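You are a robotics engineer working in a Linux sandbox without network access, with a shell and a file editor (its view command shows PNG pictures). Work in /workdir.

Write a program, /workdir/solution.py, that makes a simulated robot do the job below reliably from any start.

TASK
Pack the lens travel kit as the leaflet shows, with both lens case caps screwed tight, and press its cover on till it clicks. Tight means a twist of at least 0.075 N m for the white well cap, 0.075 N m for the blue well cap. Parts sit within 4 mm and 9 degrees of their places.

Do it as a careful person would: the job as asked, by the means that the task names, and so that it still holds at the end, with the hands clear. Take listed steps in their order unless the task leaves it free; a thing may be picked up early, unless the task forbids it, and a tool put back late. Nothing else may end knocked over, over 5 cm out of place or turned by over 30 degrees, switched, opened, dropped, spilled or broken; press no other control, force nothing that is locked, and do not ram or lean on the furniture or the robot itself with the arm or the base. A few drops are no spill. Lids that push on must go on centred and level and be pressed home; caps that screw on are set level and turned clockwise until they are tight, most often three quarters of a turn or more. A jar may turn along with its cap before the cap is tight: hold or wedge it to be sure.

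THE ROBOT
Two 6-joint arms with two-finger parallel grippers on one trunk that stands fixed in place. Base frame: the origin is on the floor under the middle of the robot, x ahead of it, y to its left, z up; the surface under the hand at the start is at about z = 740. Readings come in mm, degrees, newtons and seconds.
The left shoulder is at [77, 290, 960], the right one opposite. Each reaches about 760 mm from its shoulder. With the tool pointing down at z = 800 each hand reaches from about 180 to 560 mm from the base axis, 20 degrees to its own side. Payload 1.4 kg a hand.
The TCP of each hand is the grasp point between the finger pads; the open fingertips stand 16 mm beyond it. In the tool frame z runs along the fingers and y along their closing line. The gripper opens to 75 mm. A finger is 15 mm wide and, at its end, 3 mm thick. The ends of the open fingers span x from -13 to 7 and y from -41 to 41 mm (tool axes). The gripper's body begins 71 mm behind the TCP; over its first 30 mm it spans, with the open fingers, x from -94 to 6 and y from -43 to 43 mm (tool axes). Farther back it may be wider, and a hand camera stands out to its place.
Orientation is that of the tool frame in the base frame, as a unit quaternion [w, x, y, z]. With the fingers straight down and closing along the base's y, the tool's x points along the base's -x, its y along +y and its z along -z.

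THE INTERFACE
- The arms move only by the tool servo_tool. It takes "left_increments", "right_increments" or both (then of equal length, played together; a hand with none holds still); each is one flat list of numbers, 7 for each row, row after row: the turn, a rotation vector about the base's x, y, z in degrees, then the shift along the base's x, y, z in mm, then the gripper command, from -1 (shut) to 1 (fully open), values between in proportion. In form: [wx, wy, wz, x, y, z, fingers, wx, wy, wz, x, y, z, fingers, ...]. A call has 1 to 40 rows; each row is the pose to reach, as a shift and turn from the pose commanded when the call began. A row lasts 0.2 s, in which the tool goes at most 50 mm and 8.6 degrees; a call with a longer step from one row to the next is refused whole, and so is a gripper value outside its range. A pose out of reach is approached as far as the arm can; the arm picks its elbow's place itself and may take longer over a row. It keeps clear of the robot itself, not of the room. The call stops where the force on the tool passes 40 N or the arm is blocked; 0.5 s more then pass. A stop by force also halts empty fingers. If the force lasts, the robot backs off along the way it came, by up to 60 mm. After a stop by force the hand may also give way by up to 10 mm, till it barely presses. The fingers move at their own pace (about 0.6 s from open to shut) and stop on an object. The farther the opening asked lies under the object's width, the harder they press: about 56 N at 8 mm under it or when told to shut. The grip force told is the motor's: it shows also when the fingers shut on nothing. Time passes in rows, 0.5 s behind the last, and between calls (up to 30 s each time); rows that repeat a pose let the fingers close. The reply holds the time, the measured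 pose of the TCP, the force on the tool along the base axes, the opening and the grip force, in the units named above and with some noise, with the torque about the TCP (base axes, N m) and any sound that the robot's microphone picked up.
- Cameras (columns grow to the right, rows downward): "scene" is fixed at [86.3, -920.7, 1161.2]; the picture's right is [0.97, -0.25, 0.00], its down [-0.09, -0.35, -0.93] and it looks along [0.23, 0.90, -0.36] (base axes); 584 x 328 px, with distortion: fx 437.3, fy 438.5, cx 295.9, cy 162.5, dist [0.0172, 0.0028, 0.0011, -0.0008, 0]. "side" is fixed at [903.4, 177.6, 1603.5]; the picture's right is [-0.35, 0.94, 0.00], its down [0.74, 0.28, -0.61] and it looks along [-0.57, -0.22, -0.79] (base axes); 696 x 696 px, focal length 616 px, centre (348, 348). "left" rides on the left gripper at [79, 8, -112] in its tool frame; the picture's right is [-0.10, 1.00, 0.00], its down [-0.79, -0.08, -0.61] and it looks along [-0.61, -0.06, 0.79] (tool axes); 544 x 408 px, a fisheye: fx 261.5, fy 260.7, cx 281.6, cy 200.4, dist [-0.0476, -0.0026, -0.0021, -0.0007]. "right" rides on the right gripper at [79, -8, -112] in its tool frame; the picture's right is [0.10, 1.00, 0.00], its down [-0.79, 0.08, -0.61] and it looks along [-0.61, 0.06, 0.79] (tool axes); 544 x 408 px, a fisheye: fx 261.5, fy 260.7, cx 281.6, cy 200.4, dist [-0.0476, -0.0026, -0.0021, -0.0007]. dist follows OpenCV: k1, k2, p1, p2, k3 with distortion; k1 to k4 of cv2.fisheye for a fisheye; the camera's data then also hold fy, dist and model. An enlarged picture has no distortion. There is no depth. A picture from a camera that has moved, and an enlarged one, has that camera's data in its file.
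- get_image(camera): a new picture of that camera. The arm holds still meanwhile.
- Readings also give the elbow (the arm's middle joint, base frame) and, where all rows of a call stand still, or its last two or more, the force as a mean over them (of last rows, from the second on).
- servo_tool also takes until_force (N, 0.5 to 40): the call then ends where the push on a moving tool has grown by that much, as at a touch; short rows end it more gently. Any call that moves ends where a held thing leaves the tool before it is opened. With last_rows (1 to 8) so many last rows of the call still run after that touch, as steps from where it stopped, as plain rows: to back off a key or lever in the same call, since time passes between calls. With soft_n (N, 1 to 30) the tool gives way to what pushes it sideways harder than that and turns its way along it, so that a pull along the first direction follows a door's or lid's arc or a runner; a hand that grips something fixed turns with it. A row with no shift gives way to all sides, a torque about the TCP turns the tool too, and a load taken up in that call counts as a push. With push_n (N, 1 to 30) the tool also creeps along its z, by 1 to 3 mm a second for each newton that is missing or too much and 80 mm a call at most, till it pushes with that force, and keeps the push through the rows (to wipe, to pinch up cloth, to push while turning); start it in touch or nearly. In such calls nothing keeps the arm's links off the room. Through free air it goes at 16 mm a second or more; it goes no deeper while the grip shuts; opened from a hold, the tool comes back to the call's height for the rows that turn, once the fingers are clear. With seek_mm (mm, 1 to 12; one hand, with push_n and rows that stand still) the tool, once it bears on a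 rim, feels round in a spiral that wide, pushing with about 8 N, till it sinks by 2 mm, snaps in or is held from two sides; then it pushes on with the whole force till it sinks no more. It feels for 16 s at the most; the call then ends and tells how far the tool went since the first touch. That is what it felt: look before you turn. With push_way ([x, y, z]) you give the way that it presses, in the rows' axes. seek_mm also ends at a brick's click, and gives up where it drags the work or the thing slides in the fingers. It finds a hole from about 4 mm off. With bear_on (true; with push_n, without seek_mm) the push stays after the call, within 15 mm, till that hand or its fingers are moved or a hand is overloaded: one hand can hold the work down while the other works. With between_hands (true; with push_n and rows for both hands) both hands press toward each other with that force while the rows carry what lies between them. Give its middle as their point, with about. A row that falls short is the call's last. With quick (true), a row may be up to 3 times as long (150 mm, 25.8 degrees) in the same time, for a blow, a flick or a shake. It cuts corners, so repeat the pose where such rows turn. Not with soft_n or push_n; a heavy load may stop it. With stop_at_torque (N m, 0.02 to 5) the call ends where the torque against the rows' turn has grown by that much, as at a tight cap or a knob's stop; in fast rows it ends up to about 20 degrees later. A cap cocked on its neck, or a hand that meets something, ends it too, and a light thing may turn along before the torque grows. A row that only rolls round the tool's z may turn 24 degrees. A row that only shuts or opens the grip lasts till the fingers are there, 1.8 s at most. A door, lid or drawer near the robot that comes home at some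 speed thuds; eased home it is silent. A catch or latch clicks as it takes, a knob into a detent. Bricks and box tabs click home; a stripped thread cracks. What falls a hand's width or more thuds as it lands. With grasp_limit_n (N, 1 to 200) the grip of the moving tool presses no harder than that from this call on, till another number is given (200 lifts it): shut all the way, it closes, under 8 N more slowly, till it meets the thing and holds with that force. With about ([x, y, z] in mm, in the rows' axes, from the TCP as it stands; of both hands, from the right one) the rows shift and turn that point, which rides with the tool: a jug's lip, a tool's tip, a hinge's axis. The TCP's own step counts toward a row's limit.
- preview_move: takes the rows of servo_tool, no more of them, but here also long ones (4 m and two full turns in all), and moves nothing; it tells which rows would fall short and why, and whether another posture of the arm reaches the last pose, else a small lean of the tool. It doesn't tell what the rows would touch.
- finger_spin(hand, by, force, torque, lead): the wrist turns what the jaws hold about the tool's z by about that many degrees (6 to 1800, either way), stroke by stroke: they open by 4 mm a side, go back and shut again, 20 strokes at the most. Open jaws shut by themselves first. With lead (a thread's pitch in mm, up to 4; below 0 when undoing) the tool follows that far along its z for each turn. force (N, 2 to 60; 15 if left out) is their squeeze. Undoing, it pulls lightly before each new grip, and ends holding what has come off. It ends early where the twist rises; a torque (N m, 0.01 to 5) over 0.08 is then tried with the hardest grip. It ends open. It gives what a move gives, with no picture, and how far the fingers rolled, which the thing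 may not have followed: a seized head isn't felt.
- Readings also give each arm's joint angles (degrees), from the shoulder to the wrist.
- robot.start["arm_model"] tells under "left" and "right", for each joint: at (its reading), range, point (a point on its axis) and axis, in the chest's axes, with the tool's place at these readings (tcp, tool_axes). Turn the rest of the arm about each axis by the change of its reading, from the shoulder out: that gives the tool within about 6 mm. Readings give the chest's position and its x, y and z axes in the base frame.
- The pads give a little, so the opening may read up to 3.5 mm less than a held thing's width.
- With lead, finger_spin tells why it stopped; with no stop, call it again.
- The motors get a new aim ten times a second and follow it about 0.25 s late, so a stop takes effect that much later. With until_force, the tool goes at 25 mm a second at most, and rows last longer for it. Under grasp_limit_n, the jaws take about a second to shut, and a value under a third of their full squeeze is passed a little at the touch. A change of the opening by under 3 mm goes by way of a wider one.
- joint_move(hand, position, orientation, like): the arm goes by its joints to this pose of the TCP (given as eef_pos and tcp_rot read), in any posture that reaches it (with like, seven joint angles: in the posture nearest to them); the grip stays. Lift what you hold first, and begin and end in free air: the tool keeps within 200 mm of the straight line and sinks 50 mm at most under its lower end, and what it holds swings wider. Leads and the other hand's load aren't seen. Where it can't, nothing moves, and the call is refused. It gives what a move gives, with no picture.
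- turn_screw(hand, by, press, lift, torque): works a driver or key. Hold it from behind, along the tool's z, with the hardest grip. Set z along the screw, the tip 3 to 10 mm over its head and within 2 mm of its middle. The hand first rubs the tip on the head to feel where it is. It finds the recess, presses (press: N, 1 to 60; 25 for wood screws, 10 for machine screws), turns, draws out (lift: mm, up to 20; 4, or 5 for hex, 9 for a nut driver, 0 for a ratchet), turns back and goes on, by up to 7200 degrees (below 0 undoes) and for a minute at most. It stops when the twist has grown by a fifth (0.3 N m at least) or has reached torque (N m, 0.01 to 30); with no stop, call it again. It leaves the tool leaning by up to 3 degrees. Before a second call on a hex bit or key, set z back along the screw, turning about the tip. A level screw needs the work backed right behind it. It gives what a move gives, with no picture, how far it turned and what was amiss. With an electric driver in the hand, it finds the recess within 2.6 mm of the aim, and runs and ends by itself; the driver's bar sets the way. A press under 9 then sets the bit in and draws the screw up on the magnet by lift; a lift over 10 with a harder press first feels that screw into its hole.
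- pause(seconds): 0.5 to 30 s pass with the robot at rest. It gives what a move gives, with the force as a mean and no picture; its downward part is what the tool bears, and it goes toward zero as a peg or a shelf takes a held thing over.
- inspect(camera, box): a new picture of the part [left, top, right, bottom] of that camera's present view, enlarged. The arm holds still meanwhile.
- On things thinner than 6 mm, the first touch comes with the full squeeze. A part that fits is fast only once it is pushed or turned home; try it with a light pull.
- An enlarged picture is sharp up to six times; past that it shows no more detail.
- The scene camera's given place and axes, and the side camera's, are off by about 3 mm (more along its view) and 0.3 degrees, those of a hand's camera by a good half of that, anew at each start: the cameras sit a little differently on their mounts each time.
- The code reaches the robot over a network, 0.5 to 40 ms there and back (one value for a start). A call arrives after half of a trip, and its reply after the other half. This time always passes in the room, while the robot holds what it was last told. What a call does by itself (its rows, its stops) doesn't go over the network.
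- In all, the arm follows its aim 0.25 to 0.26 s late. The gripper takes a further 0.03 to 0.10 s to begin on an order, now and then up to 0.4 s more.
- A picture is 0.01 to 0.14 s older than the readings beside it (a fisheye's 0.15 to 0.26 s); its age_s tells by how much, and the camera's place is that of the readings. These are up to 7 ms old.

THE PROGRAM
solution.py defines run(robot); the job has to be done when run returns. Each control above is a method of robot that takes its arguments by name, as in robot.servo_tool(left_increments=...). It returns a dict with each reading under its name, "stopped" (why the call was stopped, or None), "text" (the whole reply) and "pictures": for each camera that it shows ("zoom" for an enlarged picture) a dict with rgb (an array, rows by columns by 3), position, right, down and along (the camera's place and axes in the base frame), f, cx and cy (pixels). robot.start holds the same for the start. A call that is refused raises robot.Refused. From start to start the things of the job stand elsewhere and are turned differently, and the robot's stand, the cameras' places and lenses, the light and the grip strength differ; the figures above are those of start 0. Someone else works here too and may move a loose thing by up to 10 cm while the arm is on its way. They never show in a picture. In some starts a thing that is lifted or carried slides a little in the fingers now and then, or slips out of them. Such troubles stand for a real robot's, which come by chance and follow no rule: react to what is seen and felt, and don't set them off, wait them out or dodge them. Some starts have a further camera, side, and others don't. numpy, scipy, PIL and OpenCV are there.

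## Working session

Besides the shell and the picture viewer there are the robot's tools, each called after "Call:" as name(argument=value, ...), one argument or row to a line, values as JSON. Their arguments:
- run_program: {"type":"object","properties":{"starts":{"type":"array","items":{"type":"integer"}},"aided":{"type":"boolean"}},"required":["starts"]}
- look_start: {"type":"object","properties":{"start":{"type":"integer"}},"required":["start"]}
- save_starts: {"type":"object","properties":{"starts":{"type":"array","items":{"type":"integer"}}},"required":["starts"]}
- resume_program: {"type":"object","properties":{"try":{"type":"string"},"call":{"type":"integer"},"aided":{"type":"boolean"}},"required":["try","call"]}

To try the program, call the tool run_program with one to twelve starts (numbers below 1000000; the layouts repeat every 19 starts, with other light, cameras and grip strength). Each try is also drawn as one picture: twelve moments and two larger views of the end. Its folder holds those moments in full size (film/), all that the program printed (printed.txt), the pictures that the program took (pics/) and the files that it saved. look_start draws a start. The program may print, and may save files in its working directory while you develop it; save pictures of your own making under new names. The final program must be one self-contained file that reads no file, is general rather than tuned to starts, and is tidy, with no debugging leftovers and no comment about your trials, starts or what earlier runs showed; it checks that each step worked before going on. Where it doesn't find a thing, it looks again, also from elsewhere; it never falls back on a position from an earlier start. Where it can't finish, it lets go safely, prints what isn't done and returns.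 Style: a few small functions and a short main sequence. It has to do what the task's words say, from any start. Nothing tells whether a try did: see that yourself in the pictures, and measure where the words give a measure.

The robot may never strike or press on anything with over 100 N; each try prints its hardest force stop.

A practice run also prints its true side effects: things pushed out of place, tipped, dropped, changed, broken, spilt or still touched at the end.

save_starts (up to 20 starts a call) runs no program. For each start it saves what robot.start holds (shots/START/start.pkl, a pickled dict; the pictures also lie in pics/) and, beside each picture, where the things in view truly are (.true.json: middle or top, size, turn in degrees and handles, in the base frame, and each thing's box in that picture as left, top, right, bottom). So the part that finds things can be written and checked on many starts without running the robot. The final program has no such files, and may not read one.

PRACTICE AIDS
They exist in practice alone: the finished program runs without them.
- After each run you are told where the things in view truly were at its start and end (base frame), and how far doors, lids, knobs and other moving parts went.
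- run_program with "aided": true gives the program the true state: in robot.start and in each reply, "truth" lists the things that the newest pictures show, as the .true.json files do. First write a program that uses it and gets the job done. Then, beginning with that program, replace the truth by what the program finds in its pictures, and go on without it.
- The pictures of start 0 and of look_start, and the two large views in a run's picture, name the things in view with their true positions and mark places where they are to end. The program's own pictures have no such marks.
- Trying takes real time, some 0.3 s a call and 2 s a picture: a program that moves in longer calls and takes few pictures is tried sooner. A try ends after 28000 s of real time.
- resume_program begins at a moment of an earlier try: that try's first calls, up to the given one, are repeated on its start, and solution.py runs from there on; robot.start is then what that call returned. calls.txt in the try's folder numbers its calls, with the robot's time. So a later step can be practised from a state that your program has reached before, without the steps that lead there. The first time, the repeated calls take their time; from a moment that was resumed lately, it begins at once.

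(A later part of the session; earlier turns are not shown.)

View /workdir/tmp/s.png

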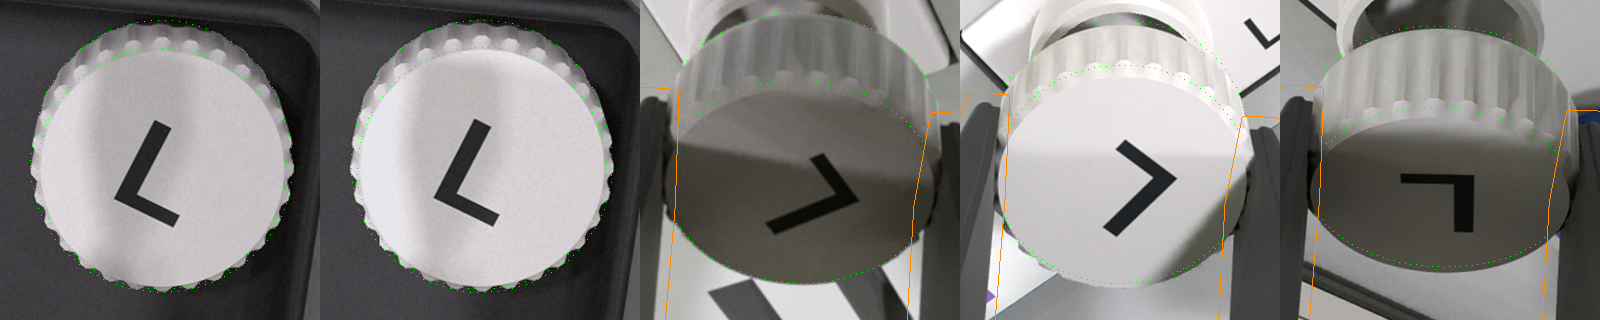

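```bash
cd /workdir && wc -l src/*.py && cat src/p1_geom.py src/p2_models.py
```

```text
  123 src/p1_geom.py
  147 src/p2_models.py
  252 src/p3_vision.py
  235 src/p4_hand.py
  171 src/p5_bench.py
  145 src/p6_plan.py
  292 src/p7_skills.py
   56 src/p8_main.py
 1421 total
"""Packs the lens travel kit. Lengths are in mm, angles in degrees, poses are 4 x 4 matrices."""
import collections
import itertools
import math

import cv2
import numpy as np
from scipy.linalg import block_diag
from scipy.spatial.transform import Rotation


class Trouble(Exception):
    """A step did not work out."""


# ---------------------------------------------------------------- geometry

def pose(R=np.eye(3), t=(0, 0, 0)):
    T = np.eye(4)
    T[:3, :3], T[:3, 3] = R, t
    return T


def shift(x=0, y=0, z=0):
    return pose(t=(x, y, z))


def turn(x=0, y=0, z=0):
    return pose(cv2.Rodrigues(np.radians([float(x), float(y), float(z)]))[0])


def inv(T):
    return pose(T[:3, :3].T, -T[:3, :3].T @ T[:3, 3])


def rotvec(T):
    return np.degrees(Rotation.from_matrix(T[:3, :3]).as_rotvec())


def apply(T, points):
    return np.asarray(points, float) @ T[:3, :3].T + T[:3, 3]


def norm(v):
    return np.linalg.norm(v, axis=-1)


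def unit(v):
    return v / (norm(v)[..., None] + 1e-12)


def change(A, B):
    """The turn and the shift, along the outer axes, that lead from pose A to pose B."""
    return np.r_[rotvec(B @ inv(A)), B[:3, 3] - A[:3, 3]]


def changed(T, d):
    return pose((turn(*d[:3]) @ T)[:3, :3], T[:3, 3] + d[3:])


def bearing(v):
    return math.degrees(math.atan2(v[1], v[0]))


def heading(T):
    return bearing(T[:, 0])


def lean(T):
    return math.degrees(math.acos(np.clip(T[2, 2], -1, 1)))


def ramp(x, zero, one):
    return np.clip((x - zero) / (one - zero), 0, 1)


# ---------------------------------------------------------------- the arms

UPPER_ARM, FOREARM, FOREARM_BEND, WRIST, TOOL = 264.0, 252.24, 13.76, 73.8, np.array([44, 0, 166.5])
JOINT_LOW, JOINT_HIGH = np.array([-120, -40, 19, -86, -80, -117]), np.array([120, 110, 150, 86, 80, 117])
STIFFNESS = np.array([80, 80, 80, 10, 10, 10])  # N m per radian
INWARD_SWING = 68  # Farther in, an arm comes close to the trunk.
DOWN = turn(y=180)


def forward(base, q):
    """The tool's pose at joint angles q, for an arm whose first axis passes through base."""
    a = np.radians([q[1], q[1] + q[2] - FOREARM_BEND, q[1] + q[2] + q[3]])
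    links = np.array([UPPER_ARM, FOREARM, WRIST])
    wrist = shift(*base) @ turn(z=q[0]) @ shift(20 + links @ np.sin(a), 0, links @ np.cos(a))
    return wrist @ turn(y=q[1] + q[2] + q[3]) @ turn(x=q[4]) @ turn(z=q[5]) @ shift(*TOOL)


def joints(base, T):
    """The joint angles for tool pose T; the elbow comes out straight if T is too far."""
    w = T[:3, 3] - T[:3, :3] @ TOOL - base
    swing = math.degrees(math.atan2(w[1], w[0]))
    S = turn(z=-swing) @ T
    pitch = math.atan2(S[0, 2], S[2, 2]) % (2 * math.pi)
    r, z = math.hypot(w[0], w[1]) - 20 - WRIST * math.sin(pitch), w[2] - WRIST * math.cos(pitch)
    bend = math.acos(np.clip((r * r + z * z - UPPER_ARM ** 2 - FOREARM ** 2) / (2 * UPPER_ARM * FOREARM), -1, 1))
    shoulder = math.atan2(r, z) - math.atan2(FOREARM * math.sin(bend), UPPER_ARM + FOREARM * math.cos(bend))
    elbow = bend + math.radians(FOREARM_BEND)
    side, roll = -math.asin(np.clip(S[1, 2], -1, 1)), math.atan2(S[1, 0], S[1, 1])
    return np.r_[swing, np.degrees([shoulder, elbow, pitch - shoulder - elbow, side, roll])]


def leeway(q):
    return min((q - JOINT_LOW).min(), (JOINT_HIGH - q).min())


def true_pose(base, q, play, errors):
    """The tool's pose at the readings q, given the errors of the joints, the stand and the mount, and the sag."""
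    upper, fore, wrist, side = np.sin(np.radians([q[1], q[1] + q[2] - FOREARM_BEND, q[1] + q[2] + q[3], q[4]]))
    loads = np.array([-play, wrist + 1.6 * fore + 2.4 * upper, wrist + 1.6 * fore, wrist, -0.73 * side])
    arm = forward((0, 0, 0), q + errors[:6] + np.r_[loads * errors[18:], 0])
    return shift(*base + errors[9:12]) @ turn(*errors[6:9]) @ arm @ turn(*errors[12:15]) @ shift(*errors[15:18])


ERROR_MEAN = np.r_[np.zeros(7), -0.8, np.zeros(10), 0.11, 0.13, -0.09, 0.6, 1]
ERROR_SPREAD = np.r_[0.4, 0.4, 1, 2.5, 2.5, 1.5, 0.3, 0.4, 0.3, 8, 5, 3, 0.2, 0.2, 1, 2, 1.5, 2.5, 0.02, 0.04, 0.08, 0.2, 0.2]


# ---------------------------------------------------------------- what the things look like

def lathe(*rings, x=0, y=0):
    """Corners of a round solid through rings of (radius, height)."""
    angles = np.linspace(0, 2 * np.pi, 48, endpoint=False)
    return np.array([[x + r * math.cos(a), y + r * math.sin(a), z] for r, z in rings for a in angles])


def block(*levels, x=0, y=0, bevel=0):
    """Corners of a square solid through levels of (width, depth, height)."""
    return np.unique([[x + i * (w / 2 - b), y + j * (d / 2 - bevel + b), z]
                      for w, d, z in levels for i in (-1, 1) for j in (-1, 1) for b in (0, bevel)], axis=0)


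def sunk(solids, depth):
    """What shows of painted solids that stand in a hole."""
    return [(np.maximum(corners, [-np.inf, -np.inf, depth]), paint) for corners, paint in solids
            if corners[:, 2].max() > depth]


TABLE, TRAY, PLATE = 740, 744, 764
KIT_SIZE = np.array([216, 156, 24])
KIT_CORNERS = block((220, 160, -24), (220, 160, 0))
HUES = {'red': 0, 'orange': 22, 'brown': 25, 'yellow': 48, 'green': 130, 'teal': 180, 'blue': 218, 'violet': 265,
        'purple': 275, 'pink': 342}
PAINTS = ['none', 'clear', 'dark', 'white', *HUES]
RINGS = [(-78, 48, 18.2), (-33, 48, 18.2), (12, 48, 18.2), (52, 48, 15.2), (86, 52, 11.1), (86, 16, 10.1)]
COLUMN = [(18, 38, 12), (4, 29, 8), (-16, 29, 8), (-36, 29, 8), (-56, 29, 8), (-66, 30, 6)]
FIELDS = [(x, *field) for x in (-78, -30) for field in COLUMN] + [(42, 16, 51, 6), (30, -10, 37, 13)]
KIT_PRINT = ([(lathe((r, 0), x=x, y=y), 'dark') for x, y, r in RINGS]
             + [(block((w, d, 0), x=x, y=y), 'dark') for x, y, w, d in FIELDS])
KIT_BASE = [(block((215.8, 155.9, -23), (215.8, 155.9, -10.8), bevel=1), 'teal'),
            (block((210, 150, -10), (210, 150, 0)), 'none'), (block((204, 144, 0), bevel=2.3), 'white'), *KIT_PRINT]
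FINGER = [(16, -7, 2.5), (1, -22, 4.9), (-14, -37, 8.2), (-29, -53, 14.8), (-54, -97, 24)]


def finger_solids(gap, slack=0):
    """The room that the fingers sweep as they open from gap by slack, from cuts of (z, back edge, thickness)."""
    return [np.array([[x, side * (gap / 2 + y), z] for z, back, thick in cuts
                      for x in (back, 6) for y in (0, thick + slack / 2)])
            for cuts in zip(FINGER, FINGER[1:]) for side in (-1, 1)]


def gripper_solids(sign):
    """The gripper's body, the wrist, the camera and its bracket."""
    return [block((100, 86, -54), (100, 86, -101), x=-44), block((60, 60, -101), (60, 60, -240), x=-44),
            block((30, 28, -106), (30, 28, -136), x=87, y=8 * sign), block((100, 24, -110), (100, 24, -128), x=35)]


TRUNK = [block((254, 854, 857), x=40), lathe((59, 1100), x=60, y=-300), lathe((59, 1100), x=60, y=300)]


def blister(paint):
    return [(block((16, 6, 0), (27.6, 6.7, 6), (27.6, 6.7, 42), (25.6, 6.7, 44.8), (20, 6, 45.8), bevel=0.3), paint)]


def bottle(paint, radius=14, label=16, shoulder=44, neck=9.7):
    return [(lathe((radius - 1.5, 0), (radius, 1.5), (radius, label)), 'clear'),
            (lathe((radius, label), (radius, shoulder - 2)), paint),
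            (lathe((radius, shoulder - 2), (radius, shoulder), (neck, shoulder + 4)), 'clear'),
            (lathe((neck, shoulder + 4), (neck, shoulder + 24), (neck - 1.3, shoulder + 26)), paint)]


def cap(paint):
    return [(lathe((16.15, 0), (16.15, 10), (15.3, 11)), 'clear' if paint == 'white' else paint),
            (lathe((15.3, 11)), paint)]


CASE = [(block((78.2, 32.4, 7.3)), 'white'), (lathe((12.8, 7.3), (12.8, 17.8), x=-23), 'clear'),
        (lathe((12.8, 7.3), (12.8, 17.8), x=23), 'blue')]
MIRROR = [(block((44, 4, 0), (50, 5, 4), (50, 5, 63), (48, 4, 64), bevel=0.4), 'blue')]
WIPES = [(block((36, 12, 0), (36, 12, 57), bevel=0.4), 'brown')]
TUBE = [(lathe((6, 0), (7, 1.5), (7, 50)), 'clear'), (lathe((7, 50), (7, 65), (6, 66)), 'pink')]
WAND = [(lathe((5, 0), (6, 1.5), (6, 38), (3.2, 46)), 'red'), (lathe((2.3, 46), (2.3, 51)), 'clear'),
        (lathe((2.3, 51), (5.1, 57)), 'clear')]
HANDLE = [(block((55, 15, 73), (55, 15, 86.4), (50.4, 10.4, 88.7), bevel=2.2), 'teal')]
TRAY_RIM = [(block((318, 238, 0), (318, 238, 10.5), bevel=5), 'dark')]
SHELL = [(block((212, 152, 0), (212, 152, 73)), 'clear')]


ROUND, FLAT, EDGE = range(0, 360, 15), (0, 180), (90, 270)
RISKY = 10  # Holds of this cost and over only serve to fetch a part nearer.

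# A way to hold a part: the fingertips' height, its width there, the bearings of the tool's x, a cost,
# the place along the part, how far the fingertips reach past that place, and how far the closing jaws turn the part.
Hold = collections.namedtuple('Hold', 'tips width bearings risk x bite skew', defaults=(ROUND, 0, 0, 6, 0))


def bottle_holds(height, width):
    """All but the first are for the end of the arm's reach, where the camera comes close to the table."""
    return [Hold(height - below, width, risk=risk, bite=bite) for below, bite, risk in ((19, 6, 0), (11, 3, 5), (9, 0, 12))]


class Part:
    """A thing to pack: its looks, where it is held and where it goes. Its frame stands at its foot.

    core is a point that shows its paint from all sides; seat is its place, from the middle of the kit's top;
    turns are those it may sit in; snug marks the axes along which it has no bevel to lead it into its seat.
    """

    def __init__(self, name, solids, paint, core, size, seat, holds, turns=(0,), snug=(0, 0), racked=False,
                 fastening=None):
        self.name, self.solids, self.paint, self.core, self.size = name, solids, paint, np.array(core), np.array(size)
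        self.seat, self.holds, self.turns, self.snug, self.racked = shift(*seat), holds, turns, np.array(snug), racked
        self.fastening, self.showing, self.pose, self.failures = fastening, sunk(solids, 12 * racked), None, []
        self.inserted = self.packed = False

    def hulls(self, T):
        return [apply(T, corners) for corners, _ in self.showing + SHELL * (self.solids is HANDLE)]


def leaflet_parts():
    """The parts in the leaflet's order."""
    parts = [Part('lens case', CASE, 'blue', (23, 0, 14), (79, 33, 18), (52, -48, -6),
                  [Hold(10, 26, x=-23), Hold(10, 26, x=23)], snug=(1, 1))]
    for paint, x in (('white', 29), ('blue', 75)):
        parts.append(Part(paint + ' cap', cap(paint), paint, (0, 0, 10), (32.5, 32.5, 11), (x, -48, 4),
                          [Hold(2.5, 32), Hold(7, 32, risk=6)], ROUND, fastening='thread'))
    for (paint, x), y in itertools.product((('blue', -78), ('purple', -30)), (4, -16, -36, -56)):
        parts.append(Part(paint + ' blister', blister(paint), paint, (0, 0, 43), (28, 7, 46), (x, y, -17),
                          [Hold(29, 7, FLAT, abs(a), skew=a) for a in (0, -6, 6)] + [Hold(27, 28, EDGE, 1)],
                          snug=(0, 1), racked=True))
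    parts += [Part('mirror', MIRROR, 'blue', (0, 0, 63), (50, 5, 64), (42, 16, -18),
                   [Hold(45, 5, FLAT), Hold(45, 50, EDGE, 1)], snug=(0, 1), racked=True),
              Part('wipes', WIPES, 'brown', (0, 0, 54), (36, 12, 57), (30, -10, -18),
                   [Hold(39, 12, FLAT), Hold(39, 36, EDGE, 1)]
                   + [Hold(46, 33, FLAT, 15, skew=a) for a in (-45, -25, 25, 45)]
                   + [Hold(45, 12, FLAT, RISKY, x) for x in (-12, 12)], FLAT, snug=(1, 1)),
              Part('tweezers tube', TUBE, 'pink', (0, 0, 59), (14, 14, 66), (86, 52, -18),
                   [Hold(48, 14)], ROUND, snug=(0, 1), racked=True),
              Part('wand', WAND, 'red', (0, 0, 28), (12, 12, 57), (86, 16, -18), [Hold(23, 12)], ROUND, racked=True)]
    for name, paint, x in (('solution', 'violet', -78), ('saline', 'green', -33), ('cleaner', 'orange', 12)):
        parts.append(Part(name + ' bottle', bottle(paint), paint, (0, 0, 61), (28, 28, 70), (x, 48, -18),
                          bottle_holds(70, 19.5), ROUND))
    parts.append(Part('drops bottle', bottle('yellow', 11, 6, 34, 6.6), 'yellow', (0, 0, 52), (22, 22, 60),
                      (52, 48, -18), bottle_holds(60, 13.2), ROUND))
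    parts.append(Part('cover', HANDLE, 'teal', (0, 0, 82), (212, 152, 73), (0, 0, -10),
                      [Hold(75.5, 16.5, FLAT), Hold(75.5, 56.5, EDGE, 1)], FLAT, fastening='click'))
    return parts


def spare_parts():
    """The things that stay in their rack."""
    return [Part('green blister', blister('green'), 'green', (0, 0, 43), (28, 7, 46), (0, 0, 0), [], racked=True)
            for _ in range(2)]
```

```bash
cd /workdir && cat src/p3_vision.py
```

```text
# ---------------------------------------------------------------- seeing

class View:
    """An undistorted picture from a hand's camera, with the arm's readings at that time."""

    def __init__(self, hand, picture):
        self.hand, self.q, self.play, self.gap = hand, hand.q, hand.play, hand.gap
        self.raw, self.f = picture['rgb'], picture['f']
        self.centre = np.array([picture['cx'], picture['cy']]) - 0.5
        self.refresh()

    def refresh(self):
        """Takes over the hand's newest calibration and white balance."""
        self.tool = self.hand.pose_at(self.q, self.play)
        self.pose = self.tool @ self.hand.camera
        self.rgb = cv2.GaussianBlur(np.float32(self.raw / self.hand.white), (0, 0), 0.8)
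        self.hide([])

    def project(self, points):
        c = apply(inv(self.pose), points)
        return np.float32(np.clip(c[..., :2] / np.maximum(c[..., 2:], 1), -9, 9) * self.f + self.centre)

    def rays(self, pixels):
        flat = (pixels - self.centre) / self.f
        return flat @ self.pose[:3, :2].T + self.pose[:3, 2]

    def draw(self, image, points, value):
        cv2.fillConvexPoly(image, np.int32(cv2.convexHull(self.project(points)) * 8), value, shift=3)

    def hide(self, solids):
        """Marks where the fingers and these solids may be in the way."""
        self.free = np.ones(self.rgb.shape[:2], np.uint8)
        for points in [apply(self.tool, s) for s in finger_solids(self.gap)] + solids:
            if apply(inv(self.pose), points)[:, 2].min() > 5:
                self.draw(self.free, points, 0)
        self.free = cv2.erode(self.free, None, iterations=1 + int(self.f / 150), borderValue=0)


def sample(image, pixels, mode=cv2.INTER_LINEAR):
    flat = np.float32(pixels).reshape(len(pixels), -1, 2)
    values = cv2.remap(image, flat, None, mode, borderMode=cv2.BORDER_REPLICATE)
    return values.reshape(pixels.shape[:-1] + image.shape[2:])


def likeness(rgb, paint):
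    """How well colours match a paint, from 0 to 1, and how much of its hue they hold."""
    hue, saturation, value = cv2.split(cv2.cvtColor(rgb, cv2.COLOR_RGB2HSV))
    off = abs((hue - HUES[paint] + 180) % 360 - 180)
    chroma = saturation * value
    return ramp(off, 22, 11) * ramp(saturation, 0.17, 0.33) * ramp(chroma, 0.02, 0.05), chroma * ramp(off, 50, 0)


def outline(view, solids, T):
    """Points of the thing at pose T where one paint visibly ends, their normals in the picture, and that paint."""
    labels = np.zeros(view.free.shape, np.uint8)
    points, normals, owners = [], [], []
    for corners, paint in solids:
        view.draw(labels, apply(T, corners), PAINTS.index(paint))
        pixels = view.project(apply(T, corners))
        hull = cv2.convexHull(pixels, returnPoints=False)[:, 0]
        loop = np.r_[hull, hull[0]]
        sides = np.diff(pixels[loop], axis=0)
        run = np.r_[0, np.cumsum(norm(sides) + 1e-6)]
        count = int(np.clip(run[-1] / 3, 8, 120))
        along = (np.arange(count) + 0.5) * run[-1] / count
        points.append(np.array([np.interp(along, run, c) for c in corners[loop].T]).T)
        normals.append(unit(sides[np.searchsorted(run, along) - 1, ::-1]) * [1, -1])
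        owners.append(np.full(count, PAINTS.index(paint)))
    points, normals, owners = map(np.concatenate, (points, normals, owners))
    pixels = view.project(apply(T, points))
    inner, outer = (sample(labels, pixels + d * normals, cv2.INTER_NEAREST) for d in (-1.2, 2))
    keep = (inner == owners) & (outer != inner) & (owners * sample(view.free, pixels, cv2.INTER_NEAREST) > 0)
    normals[outer > inner] *= -1
    return points[keep], normals[keep], np.maximum(inner, outer)[keep]


def edge_strength(view, pixels, normals, step, paint):
    """How strongly the paint ends at these pixels, going along the normals."""
    def colour(d):
        return sample(view.rgb, pixels + d * normals)
    if paint not in HUES:
        rise = colour(step).min(-1) - colour(-step).min(-1)
        return {'dark': rise, 'white': -rise, 'clear': abs(rise)}[paint]
    drop = likeness(colour(-step), paint)[1] - likeness(colour(step), paint)[1]
    return drop * likeness(colour(-step - 1.5), paint)[0] * (1 - likeness(colour(step + 3), paint)[0])


def trace(view, solids, T, reach):
    """Finds the edges within reach of the outline. Each gives a plane through the camera that its point lies on.

    Returns rows of: the point, the plane's normal and offset, a pixel's size there, and whether there is an edge.
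    """
    points, normals, paints = outline(view, solids, T)
    rows = [np.zeros((0, 9))]
    for paint in set(paints):
        X, n = points[paints == paint], normals[paints == paint]
        pixels = view.project(apply(T, X))
        size = np.maximum(apply(inv(view.pose) @ T, X)[:, 2], 30) / view.f
        half = np.maximum(reach / size, 2.5)[:, None, None]
        line = np.linspace(-1, 1, 25)
        strength = edge_strength(view, pixels[:, None] + half * line[:, None] * n[:, None], n[:, None],
                                 np.maximum(half / 12, 0.9), PAINTS[paint])
        best = np.clip((strength * (1 - 0.4 * line ** 2)).argmax(1), 1, 23)
        a, b, c = (strength[np.arange(len(X)), best + k] for k in (-1, 0, 1))
        peak = line[best] + np.clip((c - a) / np.maximum(4 * b - 2 * a - 2 * c, 1e-9), -1, 1) / 12
        edge = pixels + (peak * half.ravel())[:, None] * n
        plane = unit(np.cross(view.rays(edge), view.rays(edge + n[:, ::-1] * [1, -1])))
        found = b > max(0.012, (0.12 if PAINTS[paint] in HUES else 0.25) * np.percentile(b, 80))
        rows.append(np.c_[X, plane, plane @ view.pose[:3, 3], size, found])
    return np.vstack(rows)


Fit = collections.namedtuple('Fit', 'pose support count covariance')


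def fit(views, solids, guess, spread, reach=5):
    """Moves a thing from its guessed pose till its outline lies on the pictures' edges.

    spread tells how well the guess is known: the turns about the thing's own axes, then the shifts along them.
    Each picture may show the thing a little fatter or leaner, and the cameras of all but the first may be a little off.
    """
    T, flaws, axes = guess, np.zeros(4 * len(views)), block_diag(guess[:3, :3], guess[:3, :3], np.eye(4 * len(views)))
    prior = axes / np.r_[spread, 0.2, 0.001, 0.001, 0.001, [0.2, 0.5, 0.5, 0.5] * (len(views) - 1)] ** 2 @ axes.T
    for span in np.geomspace(reach, 0.7, 7):
        traces = [trace(view, solids, T, span) for view in views]
        edges = [rows[rows[:, 8] > 0] for rows in traces]
        X, plane, offset, size = np.split(np.vstack(edges)[:, :8], [3, 6, 7], axis=1)
        if len(X) < 12:
            return Fit(guess, 0, 0, np.eye(6) * 1e4)
        noise, by_view = np.hypot(0.3 * size[:, 0], 0.06), block_diag(*(rows[:, [8, 3, 4, 5]] for rows in edges))
        for _ in range(4):
            P = apply(T, X)
            miss = offset[:, 0] - by_view @ flaws - (P * plane).sum(1)
            scale = noise * max(1, 2 * np.median(abs(miss) / noise))
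            weight = min(1, 30 * len(views) / len(X)) / (scale + miss ** 2 / scale / 2) ** 2
            J = np.c_[np.radians(np.cross(P - T[:3, 3], plane)), plane, by_view]
            H = J.T * weight @ J + prior
            step = np.linalg.solve(H, J.T @ (weight * miss) + prior @ np.r_[change(T, guess), -flaws])
            T, flaws = changed(T, step[:6]), flaws + step[6:]
    count = int((abs(miss) < 3 * noise + 0.2).sum())
    return Fit(T, count / sum(map(len, traces)), count, np.linalg.inv(H)[:6, :6])


def match_kit(view, guess, reach, yaws, scales=(1,)):
    """The best match, and its score, of the kit's print within reach of the guess."""
    def grid(margin):
        x, y = np.meshgrid(np.arange(-101 - margin, 102 + margin, 2), np.arange(-71 - margin, 72 + margin, 2))
        return np.dstack([x, y, 0 * x])

    def detail(image):
        return cv2.GaussianBlur(image, (0, 0), 1.2) - cv2.GaussianBlur(image, (0, 0), 5)

    pattern = np.ones((72, 102), np.float32)
    for corners, _ in KIT_PRINT:
        cv2.fillConvexPoly(pattern, cv2.convexHull(np.int32((corners[:, :2] + [101, 71]) * 4)), 0, shift=3)
    pattern, grey, field, matches = detail(pattern), view.rgb.min(-1), grid(reach), []
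    for yaw, scale in itertools.product(yaws, scales):
        T = shift(*(scale - 1) * (guess - view.pose)[:3, 3]) @ guess @ turn(z=yaw)
        scores = cv2.matchTemplate(detail(sample(grey, view.project(apply(T, field)))), pattern, cv2.TM_CCOEFF_NORMED)
        _, score, _, (i, j) = cv2.minMaxLoc(scores)
        matches.append(Find(score, T @ shift(2 * i - reach, 2 * j - reach)))
    return surest(matches)


def paint_share(view, part, T):
    """The share of the part's painted faces, at pose T, that show that paint. A white cap has to show its letter."""
    if part.paint == 'white':
        letter, rim = (sample(view.rgb, view.project(apply(T, lathe(*((r, 11) for r in radii)))))
                       for radii in ((1, 2.5, 4, 5.5), (10.5, 12.5)))
        white, ink = np.median(rim.max(1)), letter.max(1).min()
        return ramp(ink / white, 0.93, 0.8) * ramp(np.mean(rim.min(1) > min(0.75 * white, 2 * ink)), 0.7, 1)
    mask = np.zeros_like(view.free)
    for corners, paint in part.showing:
        view.draw(mask, apply(T, corners), int(paint == part.paint))
    colours = view.rgb[cv2.erode(mask, None) & view.free > 0]
    return likeness(colours[None], part.paint)[0].mean() if len(colours) else 0


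def ground_share(views, part, T):
    """The share of the ground about a part at pose T that is grey, or dark where it has to be a rack."""
    ring = apply(T, lathe((part.size[0] / 2 + 10, 12 * part.racked)))
    colours = np.vstack([sample(view.rgb, view.project(ring)) for view in views])
    light = colours.max(1)
    return np.mean((np.ptp(colours, axis=1) < 0.04 + 0.12 * light) & (light < (0.55 if part.racked else 9)))


def paint_spots(views, paint, height, middle, reach):
    """The places at this height, within reach of middle, where the pictures agree on a small patch of a paint."""
    x, y = np.meshgrid(*(np.arange(m - r, m + r, 2.5) for m, r in zip(middle, reach)))
    field, votes, voters = np.dstack([x, y, 0 * x + height]), 0, 0.3
    for view in views:
        pixels = view.project(field)
        if paint in HUES:
            seen = sample(likeness(view.rgb, paint)[0], pixels)
            patch = cv2.GaussianBlur(seen, (0, 0), 2) - cv2.GaussianBlur(seen, (0, 0), 12)
        else:
            seen = cv2.medianBlur(sample(np.log(view.rgb.min(-1) + 0.02), pixels), 5)
            patch = cv2.morphologyEx(seen, cv2.MORPH_TOPHAT, np.ones((17, 17)))
            patch = cv2.GaussianBlur(ramp(patch, 0.05, 0.25), (0, 0), 3)
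            patch -= cv2.GaussianBlur(patch, (0, 0), 8)
        weight = sample(view.free, pixels, cv2.INTER_NEAREST) * ramp(norm(field - view.pose[:3, 3]), 650, 300)
        votes, voters = votes + weight * patch, voters + weight
    score = votes / voters
    peaks = (score == cv2.dilate(score, np.ones((11, 11)))) & (score > 0.07)
    return field[peaks][np.argsort(-score[peaks])]


def views_of(views, point, count=4):
    """The nearest of the pictures that show this point."""
    showing = [view for view in views if norm(view.pose[:3, 3] - point) < 620
               and sample(view.free, view.project([point]), cv2.INTER_NEAREST)[0]]
    return sorted(showing, key=lambda view: norm(view.pose[:3, 3] - point))[:count]


Find = collections.namedtuple('Find', 'score pose')


def surest(finds):
    return max(finds, key=lambda find: find.score)


def stand(views, part, guess, reach=6):
    """Fits a part that rests on the table, a tray or a rack near the guess."""
    seen = fit(views, part.showing, guess, [0.3, 0.3, 0.01 if part.turns is ROUND else 15, reach, reach, 2], reach)
    return Find(seen.support, seen.pose)


def rate(views, part, T):
    """How well each picture by itself bears out the part's outline, paint and ground at about pose T."""
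    fits = [fit([view], part.showing, T, [0.3, 0.3, 1, 1, 1, 0.5], 3) for view in views]
    support = sum(seen.count for seen in fits) / (10 + sum(seen.count / max(seen.support, 0.1) for seen in fits))
    paint = ramp(np.mean([paint_share(view, part, T) for view in views]), 0.05, 0.25 if part.racked else 0.55)
    return Find(support * paint * ramp(ground_share(views, part, T), 0.15, 0.4), T)


def search(views, part, middle=(515, -30), reach=(350, 600)):
    """All the places where these pictures show such a part, the surest first."""
    level = TRAY + 2 if part.racked else (TABLE + TRAY) / 2
    yaws = (-90,) if part.racked else (0, 60, 120) if part.turns is ROUND else range(0, 360 // len(part.turns), 20)
    length, width, _ = np.ptp([corners for corners, paint in part.solids if paint == part.paint][0], axis=0)
    slides = [x for x in range(-21, 22, 7) if abs(x) < length / 2 - width / 4]
    finds = []
    for spot in paint_spots(views, part.paint, level + part.core[2], middle, reach)[:14]:
        near = views_of(views, spot)
        guesses = [shift(*spot) @ turn(z=yaw) @ shift(*[x, 0, 0] - part.core) for yaw in yaws for x in slides]
        guesses.sort(key=lambda T: -sum(trace(view, part.showing, T, 4)[:, 8].sum() for view in near))
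        best = surest(stand(near, part, T) for T in guesses[:4])
        if best.score > 0.2:
            finds.append(rate(near, part, stand(near, part, best.pose).pose))
    return sorted(finds, key=lambda find: -find.score)
```

```bash
cd /workdir && cat src/p4_hand.py src/p5_bench.py
```

```text
# ---------------------------------------------------------------- moving

CRUISE = 905


class Hand:
    """One arm with its gripper and camera. Its poses are true ones, as far as the arm's errors are known."""

    def __init__(self, robot, side, sounds):
        self.robot, self.side, self.sign = robot, side, 1 if side == 'left' else -1
        self.base, self.body = np.array([60.0, 300 * self.sign, 960]), gripper_solids(self.sign)
        self.errors, self.drift, self.white = ERROR_MEAN, np.eye(4), np.full(3, 170.0)
        self.q, self.play, self.sounds = np.zeros(6), 0, sounds
        self.note(robot.start)
        self.command, self.stopped, self.opening = self.reading, True, 75
        self.lens = robot.start['pictures'][side]
        self.mount, self.mount_error = inv(self.reading) @ camera_pose(self.lens), np.eye(4)

    def note(self, reply):
        w, x, y, z = reply[self.side + '_tcp_rot']
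        self.reading = pose(Rotation.from_quat([x, y, z, w]).as_matrix(), reply[self.side + '_eef_pos'])
        q = joints(self.base, self.reading)
        self.play = np.clip(self.play + (q[0] - self.q[0]) / 0.15, -1, 1)
        self.q, self.gap, self.reply, self.still = q, reply[self.side + '_finger_gap'], reply, False
        self.sounds.append(reply.get('heard') or '')

    def pose_at(self, q, play):
        return self.drift @ true_pose(self.base, q, play, self.errors)

    @property
    def pose(self):
        return self.pose_at(self.q, self.play)

    @property
    def camera(self):
        return self.mount_error @ self.mount

    def reading_for(self, T):
        reading = T
        for _ in range(3):
            q = joints(self.base, reading)
            reading = T @ inv(self.pose_at(q, self.play)) @ forward(self.base, q)
        return reading

    def pushing(self, T, force=(0, 0, 0)):
        """The command under which the soft joints make the tool, held up at pose T, push with this force."""
        reading = self.reading_for(T)
        q = joints(self.base, reading)
        levers = np.array([(forward(self.base, q + d) - forward(self.base, q))[:3, 3] for d in np.eye(6)])
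        torques = np.degrees(levers @ force) / 1000
        return forward(self.base, np.clip(q + np.degrees(torques / STIFFNESS), JOINT_LOW, JOINT_HIGH))

    def posture(self, T):
        """By how many degrees the joints stay within their limits at pose T, and the elbow's angle there."""
        q = joints(self.base, T)
        if -8 < leeway(q) < 40:
            q = joints(self.base, self.reading_for(T))
        return min(leeway(q), INWARD_SWING + self.sign * q[0]), q[2]

    def eased(self, T, elbow=0):
        """T, with the tool leaning outwards as far as the arm needs to reach it with its elbow so bent."""
        swing = math.radians(joints(self.base, T)[0])
        leaning = (changed(T, [a * math.sin(swing), -a * math.cos(swing), 0, 0, 0, 0]) for a in range(60))
        return next((U for U in leaning if np.greater(self.posture(U), (0, elbow)).all()), T)

    def send(self, commands, **options):
        """Plays these commanded poses; tells why the arm stopped, if it did."""
        for i in range(0, len(commands), 40):
            rows = [[*change(self.command, T), self.opening / 37.5 - 1] for T in commands[i:i + 40]]
            self.note(self.robot.servo_tool(**{self.side + '_increments': np.ravel(rows).tolist()}, **options))
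            if self.reply['stopped'] or 'out of reach' in self.reply['text']:
                self.command, self.stopped = self.reading, True
                return self.reply['stopped'] or 'out of reach'
            self.command = commands[i:i + 40][-1]
        return None

    def between(self, A, B, t):
        """A pose on the straight way from A to B, as far as the arm's reach and its wrist allow."""
        qa, qb = joints(self.base, A), joints(self.base, B)
        T = pose(forward(self.base, qa + t * (qb - qa))[:3, :3], (A + t * (B - A))[:3, 3])
        drawn_in = (shift(*d * unit(self.base[:2] - T[:2, 3])) @ T for d in range(100))
        return next((U for U in drawn_in if joints(self.base, U)[2] > min(qa[2], qb[2], 40) - 2), T)

    def path(self, commands, step):
        """Rows through these commanded poses. The shoulder and elbow slow down early, or they overshoot and stick."""
        rows, ts = [], np.linspace(0, 1, 25)
        for A, B in zip([self.command] + commands, commands):
            line = [self.between(A, B, t) for t in ts]
            moves = np.array([change(*pair) for pair in zip(line, line[1:])])
            swings = abs(np.diff([joints(self.base, T)[1:3] / [1, 2] for T in line], axis=0)).max(1)
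            ahead = np.cumsum(swings[::-1])[::-1] - swings / 2
            paces = [norm(moves[:, :3]) / 7.8, norm(moves[:, 3:]) / step, swings / np.minimum(0.4 + 0.45 * ahead, 5)]
            run = np.r_[0, np.cumsum(np.max(paces, axis=0) + 1e-6)]
            rows += [self.between(A, B, t) for t in np.interp(np.linspace(0, run[-1], int(run[-1]) + 2), run, ts)[1:]]
        return rows

    def play_out(self, *commands, step):
        why = self.send(self.path(list(commands), step))
        if why:
            raise Trouble(f'the {self.side} arm was stopped: {why}')

    def move(self, *poses, step=35, elbow=0):
        self.play_out(*(self.pushing(self.eased(self.eased(T, elbow))) for T in poses), step=step)

    def rest(self):
        """Waits in free air till the arm is still. Where it rests tells the robot's own command, which stops shift."""
        for _ in range(0 if self.still else 5):
            before = self.reading
            self.note(self.robot.pause(seconds=0.5))
            if norm((self.reading - before)[:3, 3]) < 1.2:
                print('     rest', self.side, change(self.command, self.reading), 'e %.0f' % self.q[2])  #D
                off = change(self.command, self.reading)
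                self.command = changed(self.command, off if self.stopped else off / max(2, norm(off[3:]) / 4))
                self.still, self.stopped = True, False
                return

    def fly(self, T, height=CRUISE):
        """Goes up and across, to above T."""
        self.drift = np.eye(4)
        for _ in range(2):
            self.move(*(shift(z=max(0, height - end[2, 3])) @ end for end in (self.pose, T)), step=40, elbow=38)
            self.rest()
            if norm((self.pose - T)[:2, 3]) < 9:
                return

    def settle(self, T):
        """Comes down to T, again and again till the joints' friction is made up for."""
        aim = shift(z=-1.5) @ T
        for tries in range(7):
            self.move(shift(z=18) @ aim, aim, aim, step=10)
            miss = (T - self.pose)[:3, 3]
            print('     settle', miss, 'e %.0f' % self.q[2])  #D
            if norm(miss) < 1.9 + 0.2 * tries:
                return
            aim = shift(*np.clip(miss * max(0.7 - 0.15 * tries, 0.4), -5, 5)) @ aim
        if norm(miss) > 5:
            raise Trouble(f'something is in the way of the {self.side} hand')

    def grip(self, opening):
        self.opening = min(opening, 75)
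        self.send([self.command] * 2)

    def look(self, points=None):
        """A picture of the room about these points, or a wide one."""
        self.rest()
        box = [110, 40, 454, 70]
        if points is not None:
            c = apply(inv(self.pose @ self.camera), points).reshape(-1, 3)
            flat = np.clip(c[:, :2] / np.maximum(c[:, 2:], 1), -1.6, 1.6)
            middle = np.clip((flat.min(0) + flat.max(0)) / 2, -0.9, 0.9)
            half = np.clip(abs(flat - middle).max(), 0.18, 1.1)
            (left, top), (right, bottom) = fisheye(self.lens, middle + [[-half, 0], [half, 0]])
            row, left = int(np.clip((top + bottom) / 2, 10, 398)), int(np.clip(left, 0, 500))
            box = [left, row - 10, int(np.clip(right, left + 40, 544)), row + 10]
        picture = self.robot.inspect(camera=self.side, box=box)['pictures']['zoom']
        self.reading = camera_pose(picture) @ inv(self.mount)
        self.q = joints(self.base, self.reading)
        return View(self, picture)

    def sight_fingers(self, views):
        """Learns how the camera sits on the gripper, from pictures that show the open fingers."""
        for view in views:
            view.pose = self.mount
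            view.free[:] = 0
            view.free[:int(view.project([6, 0, -22])[1])] = 1
        fingers = [(solid, 'dark') for solid in finger_solids(75)]
        self.mount_error = inv(fit(views, fingers, np.eye(4), [0.01, 0.01, 0.01, 1.5, 1.5, 2]).pose)


def camera_pose(picture):
    axes = np.array([picture['right'], picture['down'], picture['along']]).T
    return pose(Rotation.from_matrix(axes).as_matrix(), picture['position'])


def fisheye(lens, flat):
    """The pixels that a fisheye lens gives to points on the plane at unit depth."""
    angle = np.arctan(norm(flat))[:, None]
    bent = angle * (1 + angle ** [2, 4, 6, 8] @ np.array(lens['dist']))[:, None]
    return unit(flat) * bent * [lens['f'], lens['fy']] + [lens['cx'], lens['cy']]


class Kit:
    """The kit's base. Each sight of it tells where it is and refines the arms' errors, by a Kalman filter."""

    def __init__(self, hands, T):
        self.hands = hands
        self.state = np.r_[ERROR_MEAN, ERROR_MEAN, T[:2, 3], heading(T)]
        self.covariance = np.diag(np.r_[ERROR_SPREAD, ERROR_SPREAD, 50, 50, 20] ** 2)

    @staticmethod
    def pose_of(state):
        return shift(state[-3], state[-2], PLATE) @ turn(z=state[-1])

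    @property
    def pose(self):
        return self.pose_of(self.state)

    def sight(self, view, guess):
        """Tells whether this picture shows the kit near the guess; if so, its camera's pose is set right by it."""
        seen = fit([view], KIT_BASE, guess, [3, 3, 3, 20, 20, 20], reach=3)
        if seen.support < 0.7:
            guess = match_kit(view, guess, 40, range(-9, 10, 3), (0.94, 1, 1.06)).pose
            seen = max(seen, fit([view], KIT_BASE, guess, [5, 5, 5, 30, 30, 30]), key=lambda f: f.count)
        print('     kit', view.hand.side, '%.2f' % seen.support, seen.count, change(self.pose, seen.pose))  #D
        if seen.support < 0.6 or seen.count < 90:
            return False
        self.update(view, seen)
        view.pose = self.pose @ inv(seen.pose) @ view.pose
        return True

    def whiteness(self, view):
        """The colour of the white top in a picture that has sighted the kit."""
        spots = apply(self.pose, [[x, y, 0] for x in (-98, -54, -5, 70, 98) for y in (-26, -6, 28, 68)])
        return np.percentile(sample(view.raw, view.project(spots)), 70, axis=0)

    def update(self, view, seen):
        hand, in_tool = view.hand, inv(view.tool) @ seen.pose
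        first = 23 * self.hands.index(hand)

        def miss(state):
            return change(self.pose_of(state), true_pose(hand.base, view.q, view.play, state[first:first + 23]) @ in_tool)

        now = miss(self.state)
        H = np.zeros((6, len(self.state)))
        for i in [*range(first, first + 23), -3, -2, -1]:
            H[:, i] = (now - miss(self.state + 0.01 * np.eye(len(self.state))[i])) / 0.01
        noise = seen.covariance + np.diag(np.repeat([0.08, 0.4], 3) ** 2 + (0.02 * now) ** 2)
        if now @ np.linalg.solve(H @ self.covariance @ H.T + noise, now) > 25:
            self.covariance[-3:, -3:] += np.diag(now[[3, 4, 2]] ** 2 + 1) * 10
        gain = self.covariance @ H.T @ np.linalg.inv(H @ self.covariance @ H.T + noise)
        self.state, self.covariance = self.state + gain @ now, self.covariance - gain @ H @ self.covariance
        for hand, errors in zip(self.hands, self.state[:46].reshape(2, 23)):
            hand.errors = errors




# ---------------------------------------------------------------- the bench

# Places to look from: x, y, z, and the tool's roll, outward lean and turn.
STATIONS = {'right': [(450, -50, 950, 10, 28, 20), (450, -250, 950, 0, 25, -10), (560, -380, 950, 0, 38, 10),
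                      (450, -480, 950, -10, 25, 40), (270, -480, 950, 0, 0, -20), (270, -280, 950, 0, 5, 25),
                      (290, -70, 950, 0, 0, -20)],
            'left': [(420, 80, 950, -10, 25, -20), (520, 260, 950, 0, 30, 10), (440, 400, 950, 10, 20, -35),
                     (300, 400, 950, 0, 0, -20), (290, 140, 950, 0, 0, 25)]}
FIRST_STATIONS = [(420, -20, 950, 10, 25, 20), (350, 0, 960, 0, 15, 0), (450, 0, 970, 0, 35, 0)]
KIT_STATIONS = [(-90, 60, 900, 0, 0, -40), (-20, 20, 900, -12, 30, -80), (-30, 0, 885, 12, 20, 30),
                (-40, 20, 885, 0, 10, 85)]
SIDESTEPS = [(0, 0, 0, 0, 0, 0), (-30, -50, -30, 0, 0, 30), (50, 30, -20, 0, 5, -30)]


def station(hand, x, y, z, roll, outward, spin):
    return shift(x, y, z) @ turn(z=bearing([x, y, z] - hand.base)) @ turn(roll, -outward) @ turn(z=spin) @ DOWN


class Bench:
    """The two hands, and what they have seen on the table."""

    def __init__(self, robot):
        self.sounds = []
        self.hands = [Hand(robot, side, self.sounds) for side in ('right', 'left')]
        self.parts, self.spares = leaflet_parts(), spare_parts()
        self.kit, self.tray, self.working, self.rounds = None, None, self.hands[1], 0

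    def parking(self, hand):
        """Where an idle hand waits: aside, with its camera overlooking the kit."""
        x, y = self.kit.pose[:2, 3] if self.kit else (430, 30)
        place = np.array([300, y + 330 * hand.sign, 970])
        spin = np.clip(bearing([x, y, 0] - place) - bearing(place - hand.base), -75, 75)
        return station(hand, *place, 0, 0, spin) @ turn(y=-52)

    def use(self, hand):
        """Makes room for a hand."""
        idle, self.working = self.working, hand
        if idle is not hand:
            idle.fly(self.parking(idle))

    def visit(self, hand, stations):
        self.use(hand)
        for place in stations:
            hand.fly(station(hand, *place), 885)
            yield hand.look()

    def find_kit(self):
        for view in self.visit(self.hands[0], FIRST_STATIONS):
            score, T = match_kit(view, shift(430, 30, PLATE), 200, range(0, 360, 5))
            if score > 0.4:
                self.kit = Kit(self.hands, T)
                return
        raise Trouble("the kit's base is not in sight")

    def kit_stations(self, hand):
        x, y = self.kit.pose[:2, 3]
        return [(x + dx, y + dy * hand.sign, *rest) for dx, dy, *rest in KIT_STATIONS]

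    def calibrate(self, hand):
        """Learns the errors of an arm and its camera by looking at the kit from several sides; tells how often it saw it."""
        corners, sights = apply(self.kit.pose, KIT_CORNERS), 0
        wide, close = zip(*((view, hand.look(corners)) for view in self.visit(hand, self.kit_stations(hand))))
        hand.sight_fingers(wide)
        for view in close:
            view.refresh()
            if self.kit.sight(view, self.kit.pose):
                hand.white, sights = self.kit.whiteness(view), sights + 1
        return sights

    def look_round(self):
        """Looks over the table, each time from other places. Each loose part gets the surest place that is vacant."""
        sidestep, finds = SIDESTEPS[self.rounds % len(SIDESTEPS)], {}
        self.rounds += 1
        hands = self.working, self.other_hand(self.working)
        views = [view for hand in hands for view in self.visit(hand, np.add(STATIONS[hand.side], sidestep))]
        earlier = {part: part.pose for part in self.parts + self.spares if not part.packed}
        for part in earlier:
            part.pose, part.showing = None, sunk(part.solids, 12 * part.racked)
        for part in sorted(earlier, key=lambda part: -part.size.max()):
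            if part.name not in finds:
                finds[part.name] = search(views, part)
                print('  find', part.name, *['%.2f %s' % (s, T[:3, 3].round()) for s, T in finds[part.name][:6] if s > 0.2])  #D
            places = [T for score, T in finds[part.name] if score > 0.4]
            places += [T for other, T in earlier.items() if other.name == part.name and T is not None]
            part.pose = next((T for T in places if self.vacant(part, T)), None)
        self.find_tray(views)

    def find_tray(self, views):
        """Fits the rim of the tray under the tool rack; the mirror and the tube in that rack tell about where it is."""
        mirror, tube = (part for part in self.parts if part.solids is MIRROR or part.solids is TUBE)
        if all(part.pose is not None and not part.packed for part in (mirror, tube)):
            along = bearing((mirror.pose - tube.pose)[:, 3]) - 90
            self.tray = shift(*tube.pose[:2, 3], TABLE) @ turn(z=along) @ shift(-40, 13)
        if self.tray is not None:
            near = views_of(views, self.tray[:3, 3], 6)
            seen = fit(near, TRAY_RIM, self.tray, [0.01, 0.01, 3, 10, 10, 0.01], 10)
            print('  find tray %.2f' % seen.support, change(self.tray, seen.pose))  #D
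            self.tray = seen.pose if seen.support > 0.4 else self.tray

    def find(self, part):
        for _ in SIDESTEPS:
            if part.pose is None:
                self.look_round()
        if part.pose is None:
            raise Trouble(f'the {part.name} is not in sight')

    def survey(self):
        """Finds the kit, the arms' errors and the parts."""
        for _ in range(3):
            self.find_kit()
            if all(self.calibrate(hand) > 2 for hand in self.hands):
                break
        else:
            raise Trouble("the kit's base cannot be measured")
        for part in self.parts:
            self.find(part)

    def others(self, part):
        return [other for other in self.parts + self.spares if other is not part and other.pose is not None]

    def vacant(self, part, T):
        taken = [(other.pose, other.size + 30 * (part.racked and other.racked)) for other in self.others(part)]
        taken.append((self.kit.pose, KIT_SIZE))
        return all(np.any(abs(apply(inv(U) @ T, part.core)[:2]) > size[:2] / 2 + 4) for U, size in taken)

    def other_hand(self, hand):
        return self.hands[hand is self.hands[0]]

    def look_at(self, hand, part, T, screens=()):
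        """A close picture of a part at about pose T."""
        corners = apply(T, np.vstack([corners for corners, _ in part.solids]))
        view = hand.look(corners[:, None] + block((20, 20, -10), (20, 20, 10)))
        nearer = [other for other in self.others(part)
                  if norm((other.pose - view.pose)[:2, 3]) < norm((T - view.pose)[:2, 3]) and other.solids is not CASE]
        view.hide([hull for other in nearer for hull in other.hulls(other.pose)] + list(screens))
        return view

    def sight_kit(self, hand, screens=(), guess=None):
        """Looks at the kit and sets the hand's pose right by it; tells whether it was in sight."""
        guess = self.kit.pose if guess is None else guess
        packed = [part for part in self.parts if part.packed]
        view = hand.look(apply(guess, KIT_CORNERS))
        view.hide([hull for part in packed for hull in part.hulls(guess @ part.seat)] + list(screens))
        if not self.kit.sight(view, guess):
            return False
        hand.drift = view.pose @ inv(hand.pose @ hand.camera) @ hand.drift
        for part in packed:
            part.pose = self.kit.pose @ part.seat
        return True

    def follow_kit(self, hand, screens=()):
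        """Makes sure of the kit's place. If it is gone from there, each hand looks for it round about."""
        if self.sight_kit(hand, screens):
            return
        for watcher in (hand, self.other_hand(hand)):
            guess = match_kit(watcher.look(), self.kit.pose, 130, range(-60, 65, 5)).pose
            if self.sight_kit(watcher, screens, guess) or self.sight_kit(watcher, screens):
                return
        raise Trouble("the kit's base is not in sight")

    def obstacles(self, part):
        """The trunk, the other parts, the tray and its rack, the leaflet that leans behind it, the kit and the table."""
        x, y = self.tray[:2, 3]
        walls = [(4, 238, 10, -157.5, 0), (4, 238, 10, 157.5, 0), (318, 4, 10, 0, -117.5), (318, 4, 10, 0, 117.5),
                 (40, 220, 18, 40, 0), (318, 238, 2, 0, 0)]
        hulls = TRUNK + [hull for other in self.others(part) for hull in other.hulls(other.pose)]
        hulls += [apply(self.tray, block((w, d, h), x=dx, y=dy)) for w, d, h, dx, dy in walls]
        hulls.append(np.array([[x + dx, y + dy, TABLE + h] for dy in (88, 560) for dx, h in ((165, 0), (340, 280))]))
        return hulls + [apply(self.kit.pose, block((*KIT_SIZE[:2], -3))), block((4000, 4000, TABLE - 2))]
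```

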